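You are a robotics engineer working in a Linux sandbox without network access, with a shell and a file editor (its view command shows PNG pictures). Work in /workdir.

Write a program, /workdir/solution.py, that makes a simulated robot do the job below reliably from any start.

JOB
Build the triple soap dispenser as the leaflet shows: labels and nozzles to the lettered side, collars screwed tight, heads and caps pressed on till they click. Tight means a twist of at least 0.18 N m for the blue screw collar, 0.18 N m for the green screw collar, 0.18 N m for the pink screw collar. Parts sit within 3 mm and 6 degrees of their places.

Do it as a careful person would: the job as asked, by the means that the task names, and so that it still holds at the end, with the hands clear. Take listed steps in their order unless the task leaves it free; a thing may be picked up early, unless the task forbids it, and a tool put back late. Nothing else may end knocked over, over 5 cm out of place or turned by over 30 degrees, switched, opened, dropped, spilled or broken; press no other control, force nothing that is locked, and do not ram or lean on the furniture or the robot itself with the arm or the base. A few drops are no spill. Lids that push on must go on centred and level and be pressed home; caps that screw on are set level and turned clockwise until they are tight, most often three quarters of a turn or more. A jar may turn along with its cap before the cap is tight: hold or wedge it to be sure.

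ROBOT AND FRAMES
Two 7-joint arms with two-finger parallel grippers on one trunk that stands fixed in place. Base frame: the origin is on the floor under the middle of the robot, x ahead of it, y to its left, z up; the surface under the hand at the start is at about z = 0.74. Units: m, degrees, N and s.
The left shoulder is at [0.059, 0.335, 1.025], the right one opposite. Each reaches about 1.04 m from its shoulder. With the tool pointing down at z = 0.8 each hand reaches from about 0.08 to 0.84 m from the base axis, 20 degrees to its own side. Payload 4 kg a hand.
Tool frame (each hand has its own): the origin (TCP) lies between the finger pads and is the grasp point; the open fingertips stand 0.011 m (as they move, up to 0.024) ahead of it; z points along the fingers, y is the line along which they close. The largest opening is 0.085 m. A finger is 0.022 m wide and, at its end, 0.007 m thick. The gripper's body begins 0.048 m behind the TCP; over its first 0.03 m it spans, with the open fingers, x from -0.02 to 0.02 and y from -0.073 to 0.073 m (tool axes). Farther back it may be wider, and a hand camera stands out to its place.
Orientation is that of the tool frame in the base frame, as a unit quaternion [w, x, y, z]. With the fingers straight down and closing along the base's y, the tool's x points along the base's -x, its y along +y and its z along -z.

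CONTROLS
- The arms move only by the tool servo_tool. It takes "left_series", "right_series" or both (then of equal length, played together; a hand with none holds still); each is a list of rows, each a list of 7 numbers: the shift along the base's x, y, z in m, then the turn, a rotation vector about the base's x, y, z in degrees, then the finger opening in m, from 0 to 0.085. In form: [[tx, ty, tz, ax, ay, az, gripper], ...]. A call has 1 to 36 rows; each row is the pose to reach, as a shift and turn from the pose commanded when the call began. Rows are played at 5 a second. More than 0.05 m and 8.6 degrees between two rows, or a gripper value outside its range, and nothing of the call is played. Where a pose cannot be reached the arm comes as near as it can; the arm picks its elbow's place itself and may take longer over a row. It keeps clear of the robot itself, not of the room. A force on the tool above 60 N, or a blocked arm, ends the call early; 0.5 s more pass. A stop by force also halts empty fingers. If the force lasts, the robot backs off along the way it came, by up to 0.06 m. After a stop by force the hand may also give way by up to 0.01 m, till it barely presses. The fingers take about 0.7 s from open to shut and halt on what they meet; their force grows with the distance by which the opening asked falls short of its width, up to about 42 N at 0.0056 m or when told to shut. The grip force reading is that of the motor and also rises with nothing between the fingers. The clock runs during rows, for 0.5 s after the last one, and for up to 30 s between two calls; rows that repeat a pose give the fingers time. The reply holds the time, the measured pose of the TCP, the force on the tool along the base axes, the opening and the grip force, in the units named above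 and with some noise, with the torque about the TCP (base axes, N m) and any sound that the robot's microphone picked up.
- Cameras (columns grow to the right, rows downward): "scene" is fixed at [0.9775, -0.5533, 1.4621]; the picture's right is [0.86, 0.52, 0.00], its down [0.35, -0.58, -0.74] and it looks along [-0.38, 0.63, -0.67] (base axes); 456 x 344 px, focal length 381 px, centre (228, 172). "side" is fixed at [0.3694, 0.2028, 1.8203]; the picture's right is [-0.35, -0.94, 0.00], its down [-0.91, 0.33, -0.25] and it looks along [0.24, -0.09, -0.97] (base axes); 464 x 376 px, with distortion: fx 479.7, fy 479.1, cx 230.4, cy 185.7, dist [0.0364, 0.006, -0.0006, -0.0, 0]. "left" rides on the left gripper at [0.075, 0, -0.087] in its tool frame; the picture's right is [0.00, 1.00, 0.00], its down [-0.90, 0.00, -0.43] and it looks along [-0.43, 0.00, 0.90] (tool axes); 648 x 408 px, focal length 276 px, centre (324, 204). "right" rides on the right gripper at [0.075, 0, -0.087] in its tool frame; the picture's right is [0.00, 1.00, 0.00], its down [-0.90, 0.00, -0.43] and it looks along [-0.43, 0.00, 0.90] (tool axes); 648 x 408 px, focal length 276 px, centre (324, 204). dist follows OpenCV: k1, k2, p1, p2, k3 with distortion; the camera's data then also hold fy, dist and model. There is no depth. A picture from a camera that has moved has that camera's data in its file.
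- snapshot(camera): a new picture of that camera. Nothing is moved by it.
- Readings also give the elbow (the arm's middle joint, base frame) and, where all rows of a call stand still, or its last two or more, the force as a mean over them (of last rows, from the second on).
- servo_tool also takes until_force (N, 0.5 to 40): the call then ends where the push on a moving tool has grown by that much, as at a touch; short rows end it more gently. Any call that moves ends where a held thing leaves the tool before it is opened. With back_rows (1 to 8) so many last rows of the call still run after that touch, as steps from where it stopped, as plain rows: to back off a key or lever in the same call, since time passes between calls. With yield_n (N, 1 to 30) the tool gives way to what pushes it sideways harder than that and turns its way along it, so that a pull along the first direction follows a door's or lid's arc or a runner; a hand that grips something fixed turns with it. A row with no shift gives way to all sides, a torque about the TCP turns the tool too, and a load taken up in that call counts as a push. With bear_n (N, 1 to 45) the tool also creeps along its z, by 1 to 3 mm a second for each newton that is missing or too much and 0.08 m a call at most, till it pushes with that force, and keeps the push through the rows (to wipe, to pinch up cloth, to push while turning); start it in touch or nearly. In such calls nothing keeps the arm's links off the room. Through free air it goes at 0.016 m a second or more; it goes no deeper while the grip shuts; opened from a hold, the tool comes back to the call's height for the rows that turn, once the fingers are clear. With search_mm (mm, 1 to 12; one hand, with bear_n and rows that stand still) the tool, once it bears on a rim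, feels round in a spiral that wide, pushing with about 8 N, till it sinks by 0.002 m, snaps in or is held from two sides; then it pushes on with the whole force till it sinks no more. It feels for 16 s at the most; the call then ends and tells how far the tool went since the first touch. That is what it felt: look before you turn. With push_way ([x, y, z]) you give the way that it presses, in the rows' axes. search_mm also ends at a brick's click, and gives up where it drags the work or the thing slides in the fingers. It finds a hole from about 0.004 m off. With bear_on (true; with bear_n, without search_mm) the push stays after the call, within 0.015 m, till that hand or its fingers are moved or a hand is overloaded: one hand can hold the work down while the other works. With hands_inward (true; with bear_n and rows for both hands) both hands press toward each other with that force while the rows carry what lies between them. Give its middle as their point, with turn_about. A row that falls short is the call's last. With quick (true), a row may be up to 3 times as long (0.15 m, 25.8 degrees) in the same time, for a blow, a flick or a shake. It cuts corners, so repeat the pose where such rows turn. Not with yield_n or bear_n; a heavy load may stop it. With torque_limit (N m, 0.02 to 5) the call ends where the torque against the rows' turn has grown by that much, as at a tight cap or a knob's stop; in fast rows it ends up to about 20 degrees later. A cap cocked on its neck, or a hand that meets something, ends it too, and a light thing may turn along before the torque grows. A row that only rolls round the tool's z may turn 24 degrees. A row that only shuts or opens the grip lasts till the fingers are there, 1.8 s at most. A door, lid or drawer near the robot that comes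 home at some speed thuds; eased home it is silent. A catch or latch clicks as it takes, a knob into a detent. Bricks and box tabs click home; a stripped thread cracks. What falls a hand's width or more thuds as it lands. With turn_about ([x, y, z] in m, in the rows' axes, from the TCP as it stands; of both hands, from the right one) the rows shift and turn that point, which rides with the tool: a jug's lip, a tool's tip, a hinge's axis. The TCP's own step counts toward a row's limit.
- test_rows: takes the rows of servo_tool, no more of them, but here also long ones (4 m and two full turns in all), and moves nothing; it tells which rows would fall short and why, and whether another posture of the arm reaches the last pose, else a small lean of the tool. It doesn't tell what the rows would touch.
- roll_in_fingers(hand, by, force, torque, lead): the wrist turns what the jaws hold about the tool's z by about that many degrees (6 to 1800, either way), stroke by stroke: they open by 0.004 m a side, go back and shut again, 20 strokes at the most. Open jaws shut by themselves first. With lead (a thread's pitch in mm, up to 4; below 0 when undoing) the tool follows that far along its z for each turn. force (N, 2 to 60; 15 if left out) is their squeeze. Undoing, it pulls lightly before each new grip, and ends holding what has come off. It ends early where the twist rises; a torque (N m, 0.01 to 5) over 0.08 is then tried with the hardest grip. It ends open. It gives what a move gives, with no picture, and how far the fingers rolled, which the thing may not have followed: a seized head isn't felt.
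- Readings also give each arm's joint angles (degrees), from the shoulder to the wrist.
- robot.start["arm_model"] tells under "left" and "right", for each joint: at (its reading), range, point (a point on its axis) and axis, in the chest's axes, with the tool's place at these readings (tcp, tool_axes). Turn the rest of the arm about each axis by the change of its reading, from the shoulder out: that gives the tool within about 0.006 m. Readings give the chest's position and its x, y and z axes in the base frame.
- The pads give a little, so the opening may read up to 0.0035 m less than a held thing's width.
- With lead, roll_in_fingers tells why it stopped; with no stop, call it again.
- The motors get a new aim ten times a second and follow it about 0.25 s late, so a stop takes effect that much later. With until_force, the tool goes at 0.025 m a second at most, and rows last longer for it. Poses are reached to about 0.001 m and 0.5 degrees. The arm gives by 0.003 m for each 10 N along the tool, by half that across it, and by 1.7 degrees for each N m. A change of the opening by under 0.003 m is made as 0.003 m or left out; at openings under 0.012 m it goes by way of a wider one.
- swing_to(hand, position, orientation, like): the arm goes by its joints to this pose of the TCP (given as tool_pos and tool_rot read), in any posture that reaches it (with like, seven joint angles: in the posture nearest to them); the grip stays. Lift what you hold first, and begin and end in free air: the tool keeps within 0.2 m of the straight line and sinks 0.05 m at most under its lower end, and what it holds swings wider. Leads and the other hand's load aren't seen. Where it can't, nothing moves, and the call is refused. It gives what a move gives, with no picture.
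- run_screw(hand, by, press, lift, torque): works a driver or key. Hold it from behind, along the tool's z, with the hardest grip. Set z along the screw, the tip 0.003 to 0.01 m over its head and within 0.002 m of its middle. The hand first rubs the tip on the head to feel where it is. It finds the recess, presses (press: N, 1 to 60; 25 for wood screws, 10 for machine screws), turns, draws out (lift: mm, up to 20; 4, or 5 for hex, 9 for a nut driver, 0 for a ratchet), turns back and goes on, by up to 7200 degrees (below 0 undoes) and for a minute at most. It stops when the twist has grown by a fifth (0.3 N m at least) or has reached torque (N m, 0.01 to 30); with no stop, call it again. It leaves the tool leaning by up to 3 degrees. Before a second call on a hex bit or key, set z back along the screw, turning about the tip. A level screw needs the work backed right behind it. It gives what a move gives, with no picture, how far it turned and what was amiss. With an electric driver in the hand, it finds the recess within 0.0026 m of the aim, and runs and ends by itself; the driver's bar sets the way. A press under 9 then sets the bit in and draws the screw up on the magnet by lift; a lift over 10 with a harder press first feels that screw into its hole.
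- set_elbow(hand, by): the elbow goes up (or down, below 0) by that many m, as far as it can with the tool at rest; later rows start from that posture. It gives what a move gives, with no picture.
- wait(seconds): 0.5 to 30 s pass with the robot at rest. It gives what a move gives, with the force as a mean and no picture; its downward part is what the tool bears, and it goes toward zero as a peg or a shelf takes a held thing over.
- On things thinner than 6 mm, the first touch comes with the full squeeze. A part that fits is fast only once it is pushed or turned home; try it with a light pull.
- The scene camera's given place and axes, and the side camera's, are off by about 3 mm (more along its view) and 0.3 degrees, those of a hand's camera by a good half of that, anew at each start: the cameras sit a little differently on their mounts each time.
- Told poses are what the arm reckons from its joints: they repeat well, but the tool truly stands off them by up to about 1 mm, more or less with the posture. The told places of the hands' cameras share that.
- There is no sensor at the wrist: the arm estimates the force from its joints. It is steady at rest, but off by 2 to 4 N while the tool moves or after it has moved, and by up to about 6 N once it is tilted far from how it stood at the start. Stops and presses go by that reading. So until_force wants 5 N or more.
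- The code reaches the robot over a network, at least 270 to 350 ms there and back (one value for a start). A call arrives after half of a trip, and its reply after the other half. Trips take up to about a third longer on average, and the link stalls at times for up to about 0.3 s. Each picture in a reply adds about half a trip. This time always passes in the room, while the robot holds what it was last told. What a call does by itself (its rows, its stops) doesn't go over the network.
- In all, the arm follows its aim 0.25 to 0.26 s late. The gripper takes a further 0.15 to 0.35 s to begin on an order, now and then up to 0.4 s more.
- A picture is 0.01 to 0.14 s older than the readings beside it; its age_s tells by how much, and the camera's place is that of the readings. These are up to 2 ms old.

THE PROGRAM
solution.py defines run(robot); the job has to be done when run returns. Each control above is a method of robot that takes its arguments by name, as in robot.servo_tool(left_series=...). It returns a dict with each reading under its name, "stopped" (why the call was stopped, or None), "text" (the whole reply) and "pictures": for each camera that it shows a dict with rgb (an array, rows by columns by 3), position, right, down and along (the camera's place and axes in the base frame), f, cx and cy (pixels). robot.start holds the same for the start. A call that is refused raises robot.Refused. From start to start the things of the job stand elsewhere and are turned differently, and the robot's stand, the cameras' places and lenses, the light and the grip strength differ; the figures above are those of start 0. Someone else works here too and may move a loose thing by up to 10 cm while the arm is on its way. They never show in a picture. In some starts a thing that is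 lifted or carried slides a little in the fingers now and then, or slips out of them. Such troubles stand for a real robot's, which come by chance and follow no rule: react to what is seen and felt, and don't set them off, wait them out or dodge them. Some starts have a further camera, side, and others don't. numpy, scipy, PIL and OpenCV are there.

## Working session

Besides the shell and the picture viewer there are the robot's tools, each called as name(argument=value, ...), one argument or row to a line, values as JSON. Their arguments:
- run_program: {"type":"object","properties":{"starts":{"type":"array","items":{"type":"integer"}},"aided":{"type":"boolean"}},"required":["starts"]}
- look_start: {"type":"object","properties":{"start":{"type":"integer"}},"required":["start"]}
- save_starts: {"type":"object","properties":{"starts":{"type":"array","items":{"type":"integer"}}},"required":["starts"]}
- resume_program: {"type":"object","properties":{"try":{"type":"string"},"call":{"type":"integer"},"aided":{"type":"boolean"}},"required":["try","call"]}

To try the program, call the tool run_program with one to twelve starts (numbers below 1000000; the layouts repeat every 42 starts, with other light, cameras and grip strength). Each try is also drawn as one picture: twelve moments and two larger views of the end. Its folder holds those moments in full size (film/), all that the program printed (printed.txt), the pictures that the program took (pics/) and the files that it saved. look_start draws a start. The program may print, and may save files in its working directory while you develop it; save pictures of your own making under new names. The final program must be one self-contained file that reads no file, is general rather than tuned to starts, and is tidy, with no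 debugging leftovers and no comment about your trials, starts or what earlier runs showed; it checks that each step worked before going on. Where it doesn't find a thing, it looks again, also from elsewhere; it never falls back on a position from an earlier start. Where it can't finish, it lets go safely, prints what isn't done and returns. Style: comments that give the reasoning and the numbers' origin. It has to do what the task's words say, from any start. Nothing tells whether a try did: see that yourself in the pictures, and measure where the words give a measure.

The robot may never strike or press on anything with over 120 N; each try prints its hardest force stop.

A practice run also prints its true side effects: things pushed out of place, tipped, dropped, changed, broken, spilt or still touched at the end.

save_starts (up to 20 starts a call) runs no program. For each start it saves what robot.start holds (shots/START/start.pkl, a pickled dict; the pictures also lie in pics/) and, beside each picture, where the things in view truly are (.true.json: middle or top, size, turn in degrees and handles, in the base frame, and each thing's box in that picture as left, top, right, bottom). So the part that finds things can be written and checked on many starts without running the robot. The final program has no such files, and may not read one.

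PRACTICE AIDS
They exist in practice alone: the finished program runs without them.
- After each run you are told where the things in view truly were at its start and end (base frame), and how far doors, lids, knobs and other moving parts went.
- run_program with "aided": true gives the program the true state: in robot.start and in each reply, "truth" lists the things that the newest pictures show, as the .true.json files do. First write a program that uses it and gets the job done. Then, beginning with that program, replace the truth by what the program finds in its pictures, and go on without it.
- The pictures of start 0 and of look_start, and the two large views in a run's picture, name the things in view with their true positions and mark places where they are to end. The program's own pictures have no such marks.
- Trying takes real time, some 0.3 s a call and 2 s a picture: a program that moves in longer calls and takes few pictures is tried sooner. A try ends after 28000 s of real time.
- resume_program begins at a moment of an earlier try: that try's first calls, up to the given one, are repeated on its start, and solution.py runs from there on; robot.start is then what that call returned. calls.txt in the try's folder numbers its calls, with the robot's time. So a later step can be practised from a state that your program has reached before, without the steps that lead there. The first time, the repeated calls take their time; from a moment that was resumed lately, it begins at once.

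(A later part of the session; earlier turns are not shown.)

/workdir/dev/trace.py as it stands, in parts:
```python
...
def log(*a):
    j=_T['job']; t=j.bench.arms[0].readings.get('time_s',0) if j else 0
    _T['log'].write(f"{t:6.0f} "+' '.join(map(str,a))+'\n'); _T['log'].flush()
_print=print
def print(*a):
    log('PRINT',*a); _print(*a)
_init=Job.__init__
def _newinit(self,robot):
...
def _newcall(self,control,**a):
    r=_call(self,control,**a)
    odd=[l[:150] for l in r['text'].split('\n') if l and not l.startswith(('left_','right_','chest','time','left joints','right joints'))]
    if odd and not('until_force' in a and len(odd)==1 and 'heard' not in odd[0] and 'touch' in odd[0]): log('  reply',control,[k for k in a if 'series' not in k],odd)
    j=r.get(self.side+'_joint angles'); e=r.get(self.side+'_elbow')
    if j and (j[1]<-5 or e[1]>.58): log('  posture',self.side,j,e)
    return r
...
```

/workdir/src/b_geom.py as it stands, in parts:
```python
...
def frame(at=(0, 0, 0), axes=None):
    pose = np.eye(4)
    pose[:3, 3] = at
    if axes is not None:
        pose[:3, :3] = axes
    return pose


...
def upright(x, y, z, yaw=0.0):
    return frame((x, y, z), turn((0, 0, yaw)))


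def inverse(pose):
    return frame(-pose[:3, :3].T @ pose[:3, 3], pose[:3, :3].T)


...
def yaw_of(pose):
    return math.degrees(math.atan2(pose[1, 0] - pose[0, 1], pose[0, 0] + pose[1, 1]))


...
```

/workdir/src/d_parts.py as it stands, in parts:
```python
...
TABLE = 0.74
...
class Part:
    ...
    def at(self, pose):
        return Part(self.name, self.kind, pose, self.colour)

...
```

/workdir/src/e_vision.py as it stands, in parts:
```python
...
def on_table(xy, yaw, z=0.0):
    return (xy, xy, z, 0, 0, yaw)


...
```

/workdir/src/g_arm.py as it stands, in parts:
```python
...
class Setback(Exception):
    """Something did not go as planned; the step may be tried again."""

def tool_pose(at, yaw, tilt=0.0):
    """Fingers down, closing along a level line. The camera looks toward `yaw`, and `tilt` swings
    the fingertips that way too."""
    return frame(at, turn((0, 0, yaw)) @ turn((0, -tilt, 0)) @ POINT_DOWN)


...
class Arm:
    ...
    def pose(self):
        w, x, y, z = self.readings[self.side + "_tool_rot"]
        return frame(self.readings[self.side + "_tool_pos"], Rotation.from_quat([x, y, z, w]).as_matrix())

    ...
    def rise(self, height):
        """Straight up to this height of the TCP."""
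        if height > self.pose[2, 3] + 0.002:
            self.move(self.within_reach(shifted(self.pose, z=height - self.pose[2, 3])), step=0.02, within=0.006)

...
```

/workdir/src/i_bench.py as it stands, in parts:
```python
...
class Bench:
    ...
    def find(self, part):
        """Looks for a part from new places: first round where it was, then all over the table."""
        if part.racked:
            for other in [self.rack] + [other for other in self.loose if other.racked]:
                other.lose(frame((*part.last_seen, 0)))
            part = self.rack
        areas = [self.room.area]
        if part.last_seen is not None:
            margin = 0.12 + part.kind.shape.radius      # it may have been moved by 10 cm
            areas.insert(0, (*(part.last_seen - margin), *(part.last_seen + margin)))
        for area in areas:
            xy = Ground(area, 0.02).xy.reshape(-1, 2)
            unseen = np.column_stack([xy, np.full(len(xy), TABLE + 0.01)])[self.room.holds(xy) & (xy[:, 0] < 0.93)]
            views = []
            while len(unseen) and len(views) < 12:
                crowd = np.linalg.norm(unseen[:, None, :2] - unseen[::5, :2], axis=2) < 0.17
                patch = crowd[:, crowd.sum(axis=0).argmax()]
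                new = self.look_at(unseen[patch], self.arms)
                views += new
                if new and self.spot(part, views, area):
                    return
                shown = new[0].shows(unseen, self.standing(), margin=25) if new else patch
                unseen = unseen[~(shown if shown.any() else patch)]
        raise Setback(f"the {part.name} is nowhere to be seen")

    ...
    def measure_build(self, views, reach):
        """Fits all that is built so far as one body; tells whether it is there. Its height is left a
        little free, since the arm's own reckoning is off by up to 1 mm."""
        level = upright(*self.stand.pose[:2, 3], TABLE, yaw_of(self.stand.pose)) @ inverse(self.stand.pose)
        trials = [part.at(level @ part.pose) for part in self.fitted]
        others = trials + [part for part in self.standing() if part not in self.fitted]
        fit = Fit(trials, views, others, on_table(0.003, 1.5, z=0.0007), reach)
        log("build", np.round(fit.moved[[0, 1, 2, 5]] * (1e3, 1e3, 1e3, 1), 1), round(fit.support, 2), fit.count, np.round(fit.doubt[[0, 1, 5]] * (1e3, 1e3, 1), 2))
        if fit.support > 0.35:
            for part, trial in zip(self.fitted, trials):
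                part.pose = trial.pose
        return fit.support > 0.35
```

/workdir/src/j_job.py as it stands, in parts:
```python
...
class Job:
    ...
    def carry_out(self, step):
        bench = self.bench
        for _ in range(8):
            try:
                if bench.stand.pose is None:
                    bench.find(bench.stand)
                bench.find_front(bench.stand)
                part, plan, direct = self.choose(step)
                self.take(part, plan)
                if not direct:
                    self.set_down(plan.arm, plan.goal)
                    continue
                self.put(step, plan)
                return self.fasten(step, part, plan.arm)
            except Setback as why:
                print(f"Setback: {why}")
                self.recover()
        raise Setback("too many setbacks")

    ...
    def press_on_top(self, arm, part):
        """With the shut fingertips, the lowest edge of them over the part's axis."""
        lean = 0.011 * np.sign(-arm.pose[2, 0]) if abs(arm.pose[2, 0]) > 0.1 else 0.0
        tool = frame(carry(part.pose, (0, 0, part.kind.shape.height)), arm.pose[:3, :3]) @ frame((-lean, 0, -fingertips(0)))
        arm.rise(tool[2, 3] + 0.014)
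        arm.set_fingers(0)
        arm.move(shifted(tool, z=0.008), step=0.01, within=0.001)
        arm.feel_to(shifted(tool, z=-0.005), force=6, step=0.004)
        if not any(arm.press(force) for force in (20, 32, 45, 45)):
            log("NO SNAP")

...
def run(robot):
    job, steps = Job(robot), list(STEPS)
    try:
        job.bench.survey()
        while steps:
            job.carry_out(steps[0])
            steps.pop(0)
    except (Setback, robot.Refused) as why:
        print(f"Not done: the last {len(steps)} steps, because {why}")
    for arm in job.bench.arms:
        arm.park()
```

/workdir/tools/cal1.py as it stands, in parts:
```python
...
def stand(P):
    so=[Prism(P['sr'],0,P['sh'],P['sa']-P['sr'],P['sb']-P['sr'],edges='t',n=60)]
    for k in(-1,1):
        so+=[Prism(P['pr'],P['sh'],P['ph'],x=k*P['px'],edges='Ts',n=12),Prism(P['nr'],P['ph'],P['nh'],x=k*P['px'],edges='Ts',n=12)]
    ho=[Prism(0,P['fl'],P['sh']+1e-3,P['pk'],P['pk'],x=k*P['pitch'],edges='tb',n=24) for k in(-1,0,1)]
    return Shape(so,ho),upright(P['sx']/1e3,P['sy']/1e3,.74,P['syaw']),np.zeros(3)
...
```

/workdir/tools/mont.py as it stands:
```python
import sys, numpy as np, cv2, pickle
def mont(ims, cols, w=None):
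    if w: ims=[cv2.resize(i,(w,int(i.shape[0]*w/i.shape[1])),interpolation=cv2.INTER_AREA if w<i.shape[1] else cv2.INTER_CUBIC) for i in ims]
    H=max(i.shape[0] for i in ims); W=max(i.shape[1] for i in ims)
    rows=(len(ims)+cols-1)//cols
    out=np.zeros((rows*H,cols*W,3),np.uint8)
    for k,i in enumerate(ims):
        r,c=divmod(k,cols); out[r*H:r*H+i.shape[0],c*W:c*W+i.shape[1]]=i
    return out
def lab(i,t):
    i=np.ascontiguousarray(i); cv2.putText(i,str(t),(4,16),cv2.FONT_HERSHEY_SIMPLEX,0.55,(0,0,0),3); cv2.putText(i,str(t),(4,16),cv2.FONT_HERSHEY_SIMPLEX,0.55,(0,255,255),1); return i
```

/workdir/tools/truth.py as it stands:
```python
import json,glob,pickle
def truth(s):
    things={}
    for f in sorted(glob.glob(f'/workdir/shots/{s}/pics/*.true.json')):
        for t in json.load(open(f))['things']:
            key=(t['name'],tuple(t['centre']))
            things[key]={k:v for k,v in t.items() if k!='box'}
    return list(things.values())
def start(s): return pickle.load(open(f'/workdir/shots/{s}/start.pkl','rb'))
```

```bash
cd /workdir && sed -n 54,85p src/j_job.py && cat tools/lib.py && cat tools/build.sh && ls runs | tail -5 && ls runs/020_start2 && head -150 runs/020_start2/log.txt
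```

```text
                    self.set_down(plan.arm, plan.goal)
                    continue
                self.put(step, plan)
                return self.fasten(step, part, plan.arm)
            except Setback as why:
                print(f"Setback: {why}")
                self.recover()
        raise Setback("too many setbacks")

    # -- choosing --------------------------------------------------------------------------------

    def ways(self, part, goal, **options):
        return plans(self.bench.arms, part, goal, self.bench.cloud(part), self.bench.carry_height(part), **options)

    def choose(self, step):
        """The part, how to carry it, and whether that leads to its place. Where no one grip suits
        both ends, it leads to an open spot from which one does."""
        parts = [part for part in self.bench.loose if (part.kind, part.colour) == (step.kind, step.colour)]
        for part in parts:
            if part.pose is None:
                self.bench.find(part)
            if part.kind is BOTTLE:
                self.bench.find_front(part)
        goal = self.place_of(step)
        direct = [(part, plan) for part in parts for plan in self.ways(part, goal)[:1]]
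        if direct:
            return (*min(direct, key=lambda entry: entry[1].cost), True)
        for part, spot in itertools.product(parts, self.open_spots(parts[0])):
            tried = []
            for plan in self.ways(part, spot, any_turn=True):
                yaw = round(yaw_of(plan.goal) / 45) if part.kind.period else 0
                if yaw not in tried:
import sys,time,glob,pickle,os; sys.path.insert(0,'/workdir/tools')
from truth import *
from mont import *
VERB=[0]
def log(*a):
    if VERB[0]: print('    ',*a)
for f in sorted(glob.glob('/workdir/src/*.py'))+['/workdir/dev/truthworld.py']: exec(compile(open(f).read(),f,'exec'))
class FakeArm:
    def __init__(s): s.mount=np.eye(4); s.load=None
def mkview(p,arms):
    a=arms.setdefault(p['side'],FakeArm()); a.pose=p['tool']; a.width=p['width']; v=View(p,a); v.raw=p['rgb']; v.side=p['side']; v.tag=p.get('tag'); return v
def survey(s):
    d=pickle.load(open(glob.glob(f'/workdir/runs/018_start{s}/survey.pkl')[0],'rb')); arms={}
    V=[mkview(p,arms) for p in d['pics'] if p['side']!='scene']
    return V,arms,parts_from_truth(truth(s))
SS=[0,5,7,10,14,19,23,24,29,33,37,41]
def overlay(v,parts,focus=None,half=None,zoom=3,others=None,reach=0.002):
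    im=np.uint8(np.clip(v.rgb*165,0,255))[...,::-1]
    if focus is None: x0=y0=0; x1,y1=v.size
    else:
        c=v.project(np.array([focus]))[0][0]; x0,y0=int(c[0]-half),int(c[1]-half); x1,y1=x0+2*half,y0+2*half
    M=np.array([[zoom,0,-x0*zoom+(zoom-1)/2],[0,zoom,-y0*zoom+(zoom-1)/2]],float)
    out=cv2.warpAffine(np.ascontiguousarray(im),M,(int((x1-x0)*zoom),int((y1-y0)*zoom)),flags=cv2.INTER_CUBIC)
    for p in parts:
        e=Edges(p,v,reach,parts if others is None else others)
        if len(e.off)==0: continue
        px=v.project(e.points)[0]@M[:,:2].T+M[:,2]
        for q,o,w in zip(px,e.off,e.weight):
            cv2.circle(out,(int(q[0]*16),int(q[1]*16)),20,(0,255,0) if abs(o)<1 and w>.3 else (0,255,255) if w<=.3 else (0,0,255),-1,cv2.LINE_AA,4)
    return out
KINDS={'bottle':BOTTLE,'yoke':YOKE,'cap':CAP,'insert':INSERT,'collar':COLLAR,'head':HEAD,'stand':STAND,'rack':RACK,'rest':TRESTLE}
def kind_of(n): return KINDS[n.split()[-1]]
def load_run(path):
    out=[]; f=open(glob.glob('/workdir/runs/'+path+'/views.pkl')[0],'rb')
    while True:
        try: out.append(pickle.load(f))
        except Exception: return out
def view_of(d):
    a=FakeArm(); a.mount=d['mount']; a.pose=d['tool']; a.width=d['width']
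    if d['load']: a.load=Part(d['load'][0],kind_of(d['load'][0]),None,d['load'][1]); a.grip=d['load'][2]
    p=dict(d); p['rgb']=cv2.imdecode(np.frombuffer(d['png'],np.uint8),1); v=View(p,a); v.raw=p['rgb']; v.n=d['n']; v.tag=d['tag']; v.side=d['side']; v.truth=d['truth']
    v.parts=[Part(n,kind_of(n),pose,c) for n,c,pose,f in d['parts']]; v.fitted=[q for q,e in zip(v.parts,d['parts']) if e[3]]
    return v
#!/bin/bash
# usage: build.sh [extra files appended]
cd /workdir
python3 - "$@" <<'PY'
import sys,glob
parts=[open(f).read().strip('\n') for f in sorted(glob.glob('src/*.py'))+sys.argv[1:]]
open('solution.py','w').write('\n\n\n'.join(parts)+'\n')
PY
python3 -m py_compile solution.py
018_start7
019_start0
019_start2
019_start3
020_start2
calls.txt
film
film.png
log.txt
pics
printed.txt
solution.py
views.pkl
     7 # 0 left survey 
    11 # 1 left survey 
    14 # 2 left survey 
    18 # 3 left survey 
    22 # 4 left survey 
    25 # 5 left survey 
    32 # 6 right survey 
    35 # 7 right survey 
    39 # 8 right survey 
    42 # 9 right survey 
    46 # 10 right survey 
    49 # 11 right survey 
    49 blue bottle 0.77 0.85 [0.573 0.082]
    49 green bottle 0.82 0.83 [0.356 0.21 ]
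    49 pink bottle 0.86 0.92 [0.473 0.112]
    49 rack 0.7 0.74 [ 0.566 -0.341]
    49 stand 0.59 0.88 [ 0.43  -0.032]
    49 stand 0.55 0.54 [ 0.364 -0.044]
    49 yoke 0.64 0.71 [0.449 0.333]
    49 blue collar 0.76 0.92 [ 0.678 -0.318]
    49 green collar 0.76 0.95 [ 0.484 -0.181]
    49 pink collar 0.84 0.91 [ 0.335 -0.354]
    49 blue head 0.84 0.91 [ 0.356 -0.256]
    49 green head 0.89 0.98 [ 0.406 -0.271]
    49 pink head 0.95 0.88 [ 0.667 -0.204]
    49 cap 0.95 1.0 [0.582 0.227]
    49 cap 0.52 0.54 [0.377 0.231]
    49 cap 0.48 0.43 [0.504 0.134]
    49 cap 0.46 0.43 [0.594 0.112]
    49 refit blue bottle [-1.2 -0.8 -0.1] 0.92 72
    49 blue bottle [(0.0, 0.0), (0.0, 0.0), (0.0, 0.0), (0.0, 0.0)]
    49 refit green bottle [ 1.5 -1.8  1.6] 0.88 77
    49 green bottle [(-0.35, 10.1), (-0.35, 4.2), (0.0, 0.0), (-0.35, 2.9)]
    49 refit pink bottle [ 1.7 -1.3  0.1] 0.96 70
    49 pink bottle [(0.52, 2.4), (-0.35, 4.0), (-0.35, 1.6), (-0.35, 3.1)]
    49 refit rack [-0.2 -1.6 -0.2] 0.81 78
    49 refit stand [-0.4  0.7  0.1] 0.92 152
    49 stand [(0.68, 12.9), (-0.25, 9.8)]
    49 refit yoke [ 1.4 -1.   0.2] 0.63 170
    49 refit blue collar [ 0.6 -0.3 -0. ] 0.88 66
    49 refit green collar [-0.2  0.3  0. ] 0.97 68
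    49 refit pink collar [-1.1 -0.3 -0. ] 0.95 66
    49 refit blue head [-0.5  0.3  0.6] 0.99 69
    49 refit green head [-0.5  0.5 -1.9] 0.96 69
    49 refit pink head [ 0.8 -1.4 -0.3] 1.0 74
    49 refit cap [-2.3  0.2 -0. ] 1.0 57
    49 refit cap [ 0.8 -3.2  0. ] 0.51 39
    49 refit insert [-0.  -2.1  0. ] 0.69 59
    49 refit insert [-0.4 -0.8  0. ] 0.81 66
    49 refit insert [-0.1 -0.6  0. ] 0.9 66
    64 # 12 right look_at 
    64 refit blue bottle [-1.  -0.8 -1.4] 0.9 88
    64 blue bottle [(0.5, 5.6), (0.0, 0.0), (0.0, 0.0), (0.0, 0.0)]
    64 TAKE blue bottle left cost 0.1 tilt 0 roll 228 211
    73 # 13 left take 
    73 refit pink bottle [-0.4  0.3  1.6] 0.86 49
    73 refit blue bottle [1.2 0.6 0.7] 0.86 74
    79 # 14 left take 
    79 refit blue bottle [ 0.2 -0.   1.1] 0.88 80
    86 # 15 left take true-held [-1.2 -0.7 -0.8] tilt 0 yaw 0
    86 gripped 26.9 [-0.2  0.2 -0.2  1.5] 0.75 65
    86 in hand 26.9 [-0.1  0.   0.1 -0.  -0.1  0. ] 0.76 65 [0.3 0.3 0.2]
    91 # 16 left put true-held [-1.1 -0.5 -0.7] tilt 0 yaw -2
    91 in hand 26.9 [ 0.6 -0.3 -0.8 -0.  -0.4  0. ] 0.78 65 [0.4 0.4 0.2]
    91 build [ 1.   0.4  0.3 -0.1] 0.77 127 [0.14 0.12 0.1 ]
    93 # 17 left look_at true-held [-1.3 -0.2 -0.8] tilt 0 yaw -2
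    93 build [0.1 0.  0.3 0. ] 0.78 246 [0.09 0.09 0.08]
   101 # 18 left put true-held [-0.7 -0.6 -0.8] tilt 0 yaw -2
   101 in hand 26.9 [ 0.9 -0.4 -1.1 -0.  -0.1  0.1] 0.72 65 [0.5 0.5 0.2]
   101 build [-0.  -0.1  0.4 -0. ] 0.78 350 [0.07 0.07 0.06]
   105 aim [-0.1 -0.2] [ 0.1 -0.1  0.1]
   108   reply servo_tool ['until_force'] ["stopped in row 9 (left hand): the force on the tool changed by as much as was asked; the commanded pose now lies on the row's line, as far along as th"]
   108 TOUCH True -0.5 [-0.2 -0.6] [-1.3, -0.4, 1.4]
   112 # 19 left fasten 
   112 build [ 0.  -0.1  0.4  0.1] 0.79 169 [0.11 0.08 0.06]
   112 refit blue bottle [ 0.1 -0.1 -1.6] 0.9 61
   112 TAKE green bottle right cost 0.5 tilt 0 roll 203 59
   123 # 20 right take 
   123 refit green bottle [-0.8 -0.1 -1. ] 0.74 71
   130 # 21 right take 
   130 refit green bottle [-0.   0.1 -0.5] 0.85 74
   135 # 22 right take true-held [-0.4 -0.2 -0.7] tilt 0 yaw 1
   135 gripped 26.9 [ 0.2  0.5 -0.3 -0. ] 0.78 60
   135 in hand 26.9 [-0.3  0.   0.4 -0.1 -0.2 -0. ] 0.79 60 [0.3 0.3 0.2]
   143 # 23 right put true-held [ 0.1 -0.3 -0.3] tilt 0 yaw 1
   143 in hand 26.9 [ 0.1 -0.3 -0.1  0.  -0.5 -0.1] 0.78 64 [0.3 0.4 0.2]
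   143 build [-0.7 -0.1  0.1 -0.1] 0.86 151 [0.09 0.12 0.09]
   145 # 24 right look_at true-held [ 0.5 -0.5 -1.4] tilt 0 yaw 1
   145 build [-0.1 -0.1 -0.  -0. ] 0.84 295 [0.06 0.08 0.06]
   152 # 25 right put true-held [-0.4 -0.6 -1.2] tilt 0 yaw 1
   152 in hand 26.9 [-0.1 -0.3 -0.8  0.  -0.4 -0. ] 0.7 64 [0.3 0.4 0.2]
   152 build [-0.1  0.3 -0.3 -0.1] 0.85 414 [0.04 0.07 0.05]
   157 aim [-0.4 -0.5] [-0.1  0.4  0. ]
   159   reply servo_tool ['until_force'] ["stopped in row 9 (right hand): the force on the tool changed by as much as was asked; the commanded pose now lies on the row's line, as far along as t"]
   159 TOUCH True -0.1 [-0.1  0.6] [0.7, 1.2, -0.4]
   163 # 26 right fasten 
   163 build [ 0.1 -0.2 -1.1  0. ] 0.87 202 [0.07 0.08 0.06]
   163 refit green bottle [-0.3 -0.3  0.9] 0.91 60
   163 TAKE pink bottle right cost 0.1 tilt 0 roll 136 176
   179 # 27 right take 
   179 refit pink bottle [-0.8  0.  -1.3] 0.97 74
   187 # 28 right take 
   187 refit pink bottle [ 0.1 -0.1 -0. ] 0.97 78
   192 # 29 right take true-held [ 0.5 -0.3 -0.8] tilt 0 yaw -0
   192 gripped 26.9 [-0.   0.2 -0.2 -0.8] 0.96 65
   192 in hand 26.9 [-0.2  0.2  0.5  0.2 -0.1 -0.1] 0.91 64 [0.3 0.3 0.1]
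   198 # 30 right put true-held [ 0.4  0.1 -0.7] tilt 0 yaw -0
   198 in hand 26.9 [-0.3  0.5  0.8  0.4  0.   0.1] 0.98 64 [0.3 0.3 0.1]
   198 build [-0.3 -0.2 -0.1  0.1] 0.87 91 [0.16 0.14 0.1 ]
   200 # 31 right look_at true-held [ 1.  -0.8 -0.8] tilt 0 yaw 0
   200 build [-0.1 -0.  -0.1 -0. ] 0.82 198 [0.09 0.1  0.07]
   209 # 32 right put true-held [ 1.3 -0.3 -1. ] tilt 0 yaw -0
   209 in hand 26.9 [ 0.3  0.7  0.6  0.3  0.  -0. ] 0.97 65 [0.3 0.3 0.1]
   209 build [ 0.  -0.  -0.2  0. ] 0.81 265 [0.07 0.09 0.06]
   214 aim [-0.2 -0.2] [-0.1  0.1 -0.1]
   217   reply servo_tool ['until_force'] ["stopped in row 9 (right hand): the force on the tool changed by as much as was asked; the commanded pose now lies on the row's line, as far along as t"]
   217 TOUCH True -0.2 [-0.6  0.5] [0.4, 0.5, 0.8]
   220 # 33 right fasten 
   220 build [ 0.2  0.1 -0.1  0.2] 0.84 136 [0.11 0.13 0.1 ]
   220 refit pink bottle [-0.1  0.1 -0.4] 0.93 60
   220 TAKE yoke left cost 2.8 tilt 0 roll 84 55
   230 # 34 left take 
   230 refit cap [0. 0. 0.] 0.0 49
   230 refit yoke [-0.4 -0.3  0. ] 0.8 137
   236 # 35 left take 
   236 refit yoke [-0.2  0.2  0. ] 0.75 115
   241 # 36 left take true-held [0.3 0.1 0. ] tilt 0 yaw -0
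   241 gripped 48.0 [-0.2 -0.7  0.6 -0.1] 0.79 77
   241 in hand 48.0 [ 0.1 -0.  -0.1  0.1 -0.   0. ] 0.79 77 [0.1 0.1 0.1]
   247 # 37 left put true-held [-0.6  1.7  1.1] tilt 0 yaw -0
   247 in hand 48.0 [-0.6  1.2  0.1 -0.3  0.1  0.1] 0.89 77 [0.1 0.1 0.1]
   247 build [ 0.5 -0.2 -0.4  0.2] 0.71 50 [0.12 0.13 0.11]
   250 # 38 left look_at true-held [-0.6  1.  -0. ] tilt 0 yaw -0
   250 build [-0.3  0.1  0.2 -0. ] 0.77 224 [0.05 0.08 0.06]
   254 # 39 left put true-held [0.2 1.  0.8] tilt 0 yaw -0
   254 in hand 48.0 [-0.7  0.6 -0.5 -0.1  0.   0. ] 0.91 77 [0.1 0.1 0.1]
   254 build [ 0.   0.   0.3 -0. ] 0.72 294 [0.05 0.06 0.05]
   258 aim [-0.4 -0.7] [-0.2  0.3 -0.2]
   262   reply servo_tool ['until_force'] ["stopped in row 11 (left hand): the force on the tool changed by as much as was asked; the commanded pose now lies on the row's line, as far along as t"]
   262 TOUCH True 0.6 [ 0.1 -0.5] [0.5, 1.6, 1.2]
   265 # 40 left fasten 
   265 build [-0.5  0.3  0.9 -0.3] 0.71 223 [0.11 0.06 0.05]
   265 refit yoke [ 1.5  0.5 -0.2] 0.31 55
   265 NOT SEEN IN PLACE
   268 # 41 left look_at 
   268 cap 0.74 1.0 [0.405 0.097]
   268 TAKE cap right cost 2.4 tilt 0 roll 171 172
   277 # 42 right take 
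   277 refit cap [-1.3 -0.6 -0. ] 0.98 56
   283 # 43 right take 
```

```bash
cd /workdir && python3 - <<'E'
import re
def sub(f,a,b):
    s=open(f).read(); assert s.count(a)==1,(f,a,s.count(a)); open(f,'w').write(s.replace(a,b))
sub('src/b_geom.py','''    return frame(-pose[:3, :3].T @ pose[:3, 3], pose[:3, :3].T)''','''    return np.linalg.inv(pose)''')
sub('src/i_bench.py','''        """Fits all that is built so far as one body; tells whether it is there. Its height is left a
        little free, since the arm's own reckoning is off by up to 1 mm."""
        level = upright(*self.stand.pose[:2, 3], TABLE, yaw_of(self.stand.pose)) @ inverse(self.stand.pose)
        trials = [part.at(level @ part.pose) for part in self.fitted]
''','''        """Fits all that is built so far as one body; tells whether it is there."""
        trials = [part.at(part.pose) for part in self.fitted]
''')
sub('src/i_bench.py','on_table(0.003, 1.5, z=0.0007)','on_table(0.003, 1.5)')
sub('src/i_bench.py','''raise Setback(f"the {part.name} is nowhere to be seen")''','''raise Stuck(f"the {part.name} is nowhere to be seen")''')
sub('src/g_arm.py','''def tool_pose(at''','''class Stuck(Exception):
    """The step cannot be done."""


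def tool_pose(at''')
sub('src/j_job.py','except (Setback, robot.Refused) as why:','except (Setback, Stuck, robot.Refused) as why:')
sub('src/j_job.py','''        arm.rise(tool[2, 3] + 0.014)
''','''        arm.rise(tool[2, 3] + 0.018)
''')
sub('src/j_job.py','for _ in range(8):\n            try:','for _ in range(4):\n            try:')
sub('dev/trace.py',"""'heard' not in odd[0] and 'touch' in odd[0])""","""'heard' not in odd[0] and 'changed by as much' in odd[0])""")
sub('dev/trace.py',"""    log('PRINT',*a); _print(*a)""","""    log('PRINT',*a)
    if 'Not done' in a[0]: _print(*a)""")
E
tools/build.sh dev/trace.py && echo ok
```

```text
ok
```

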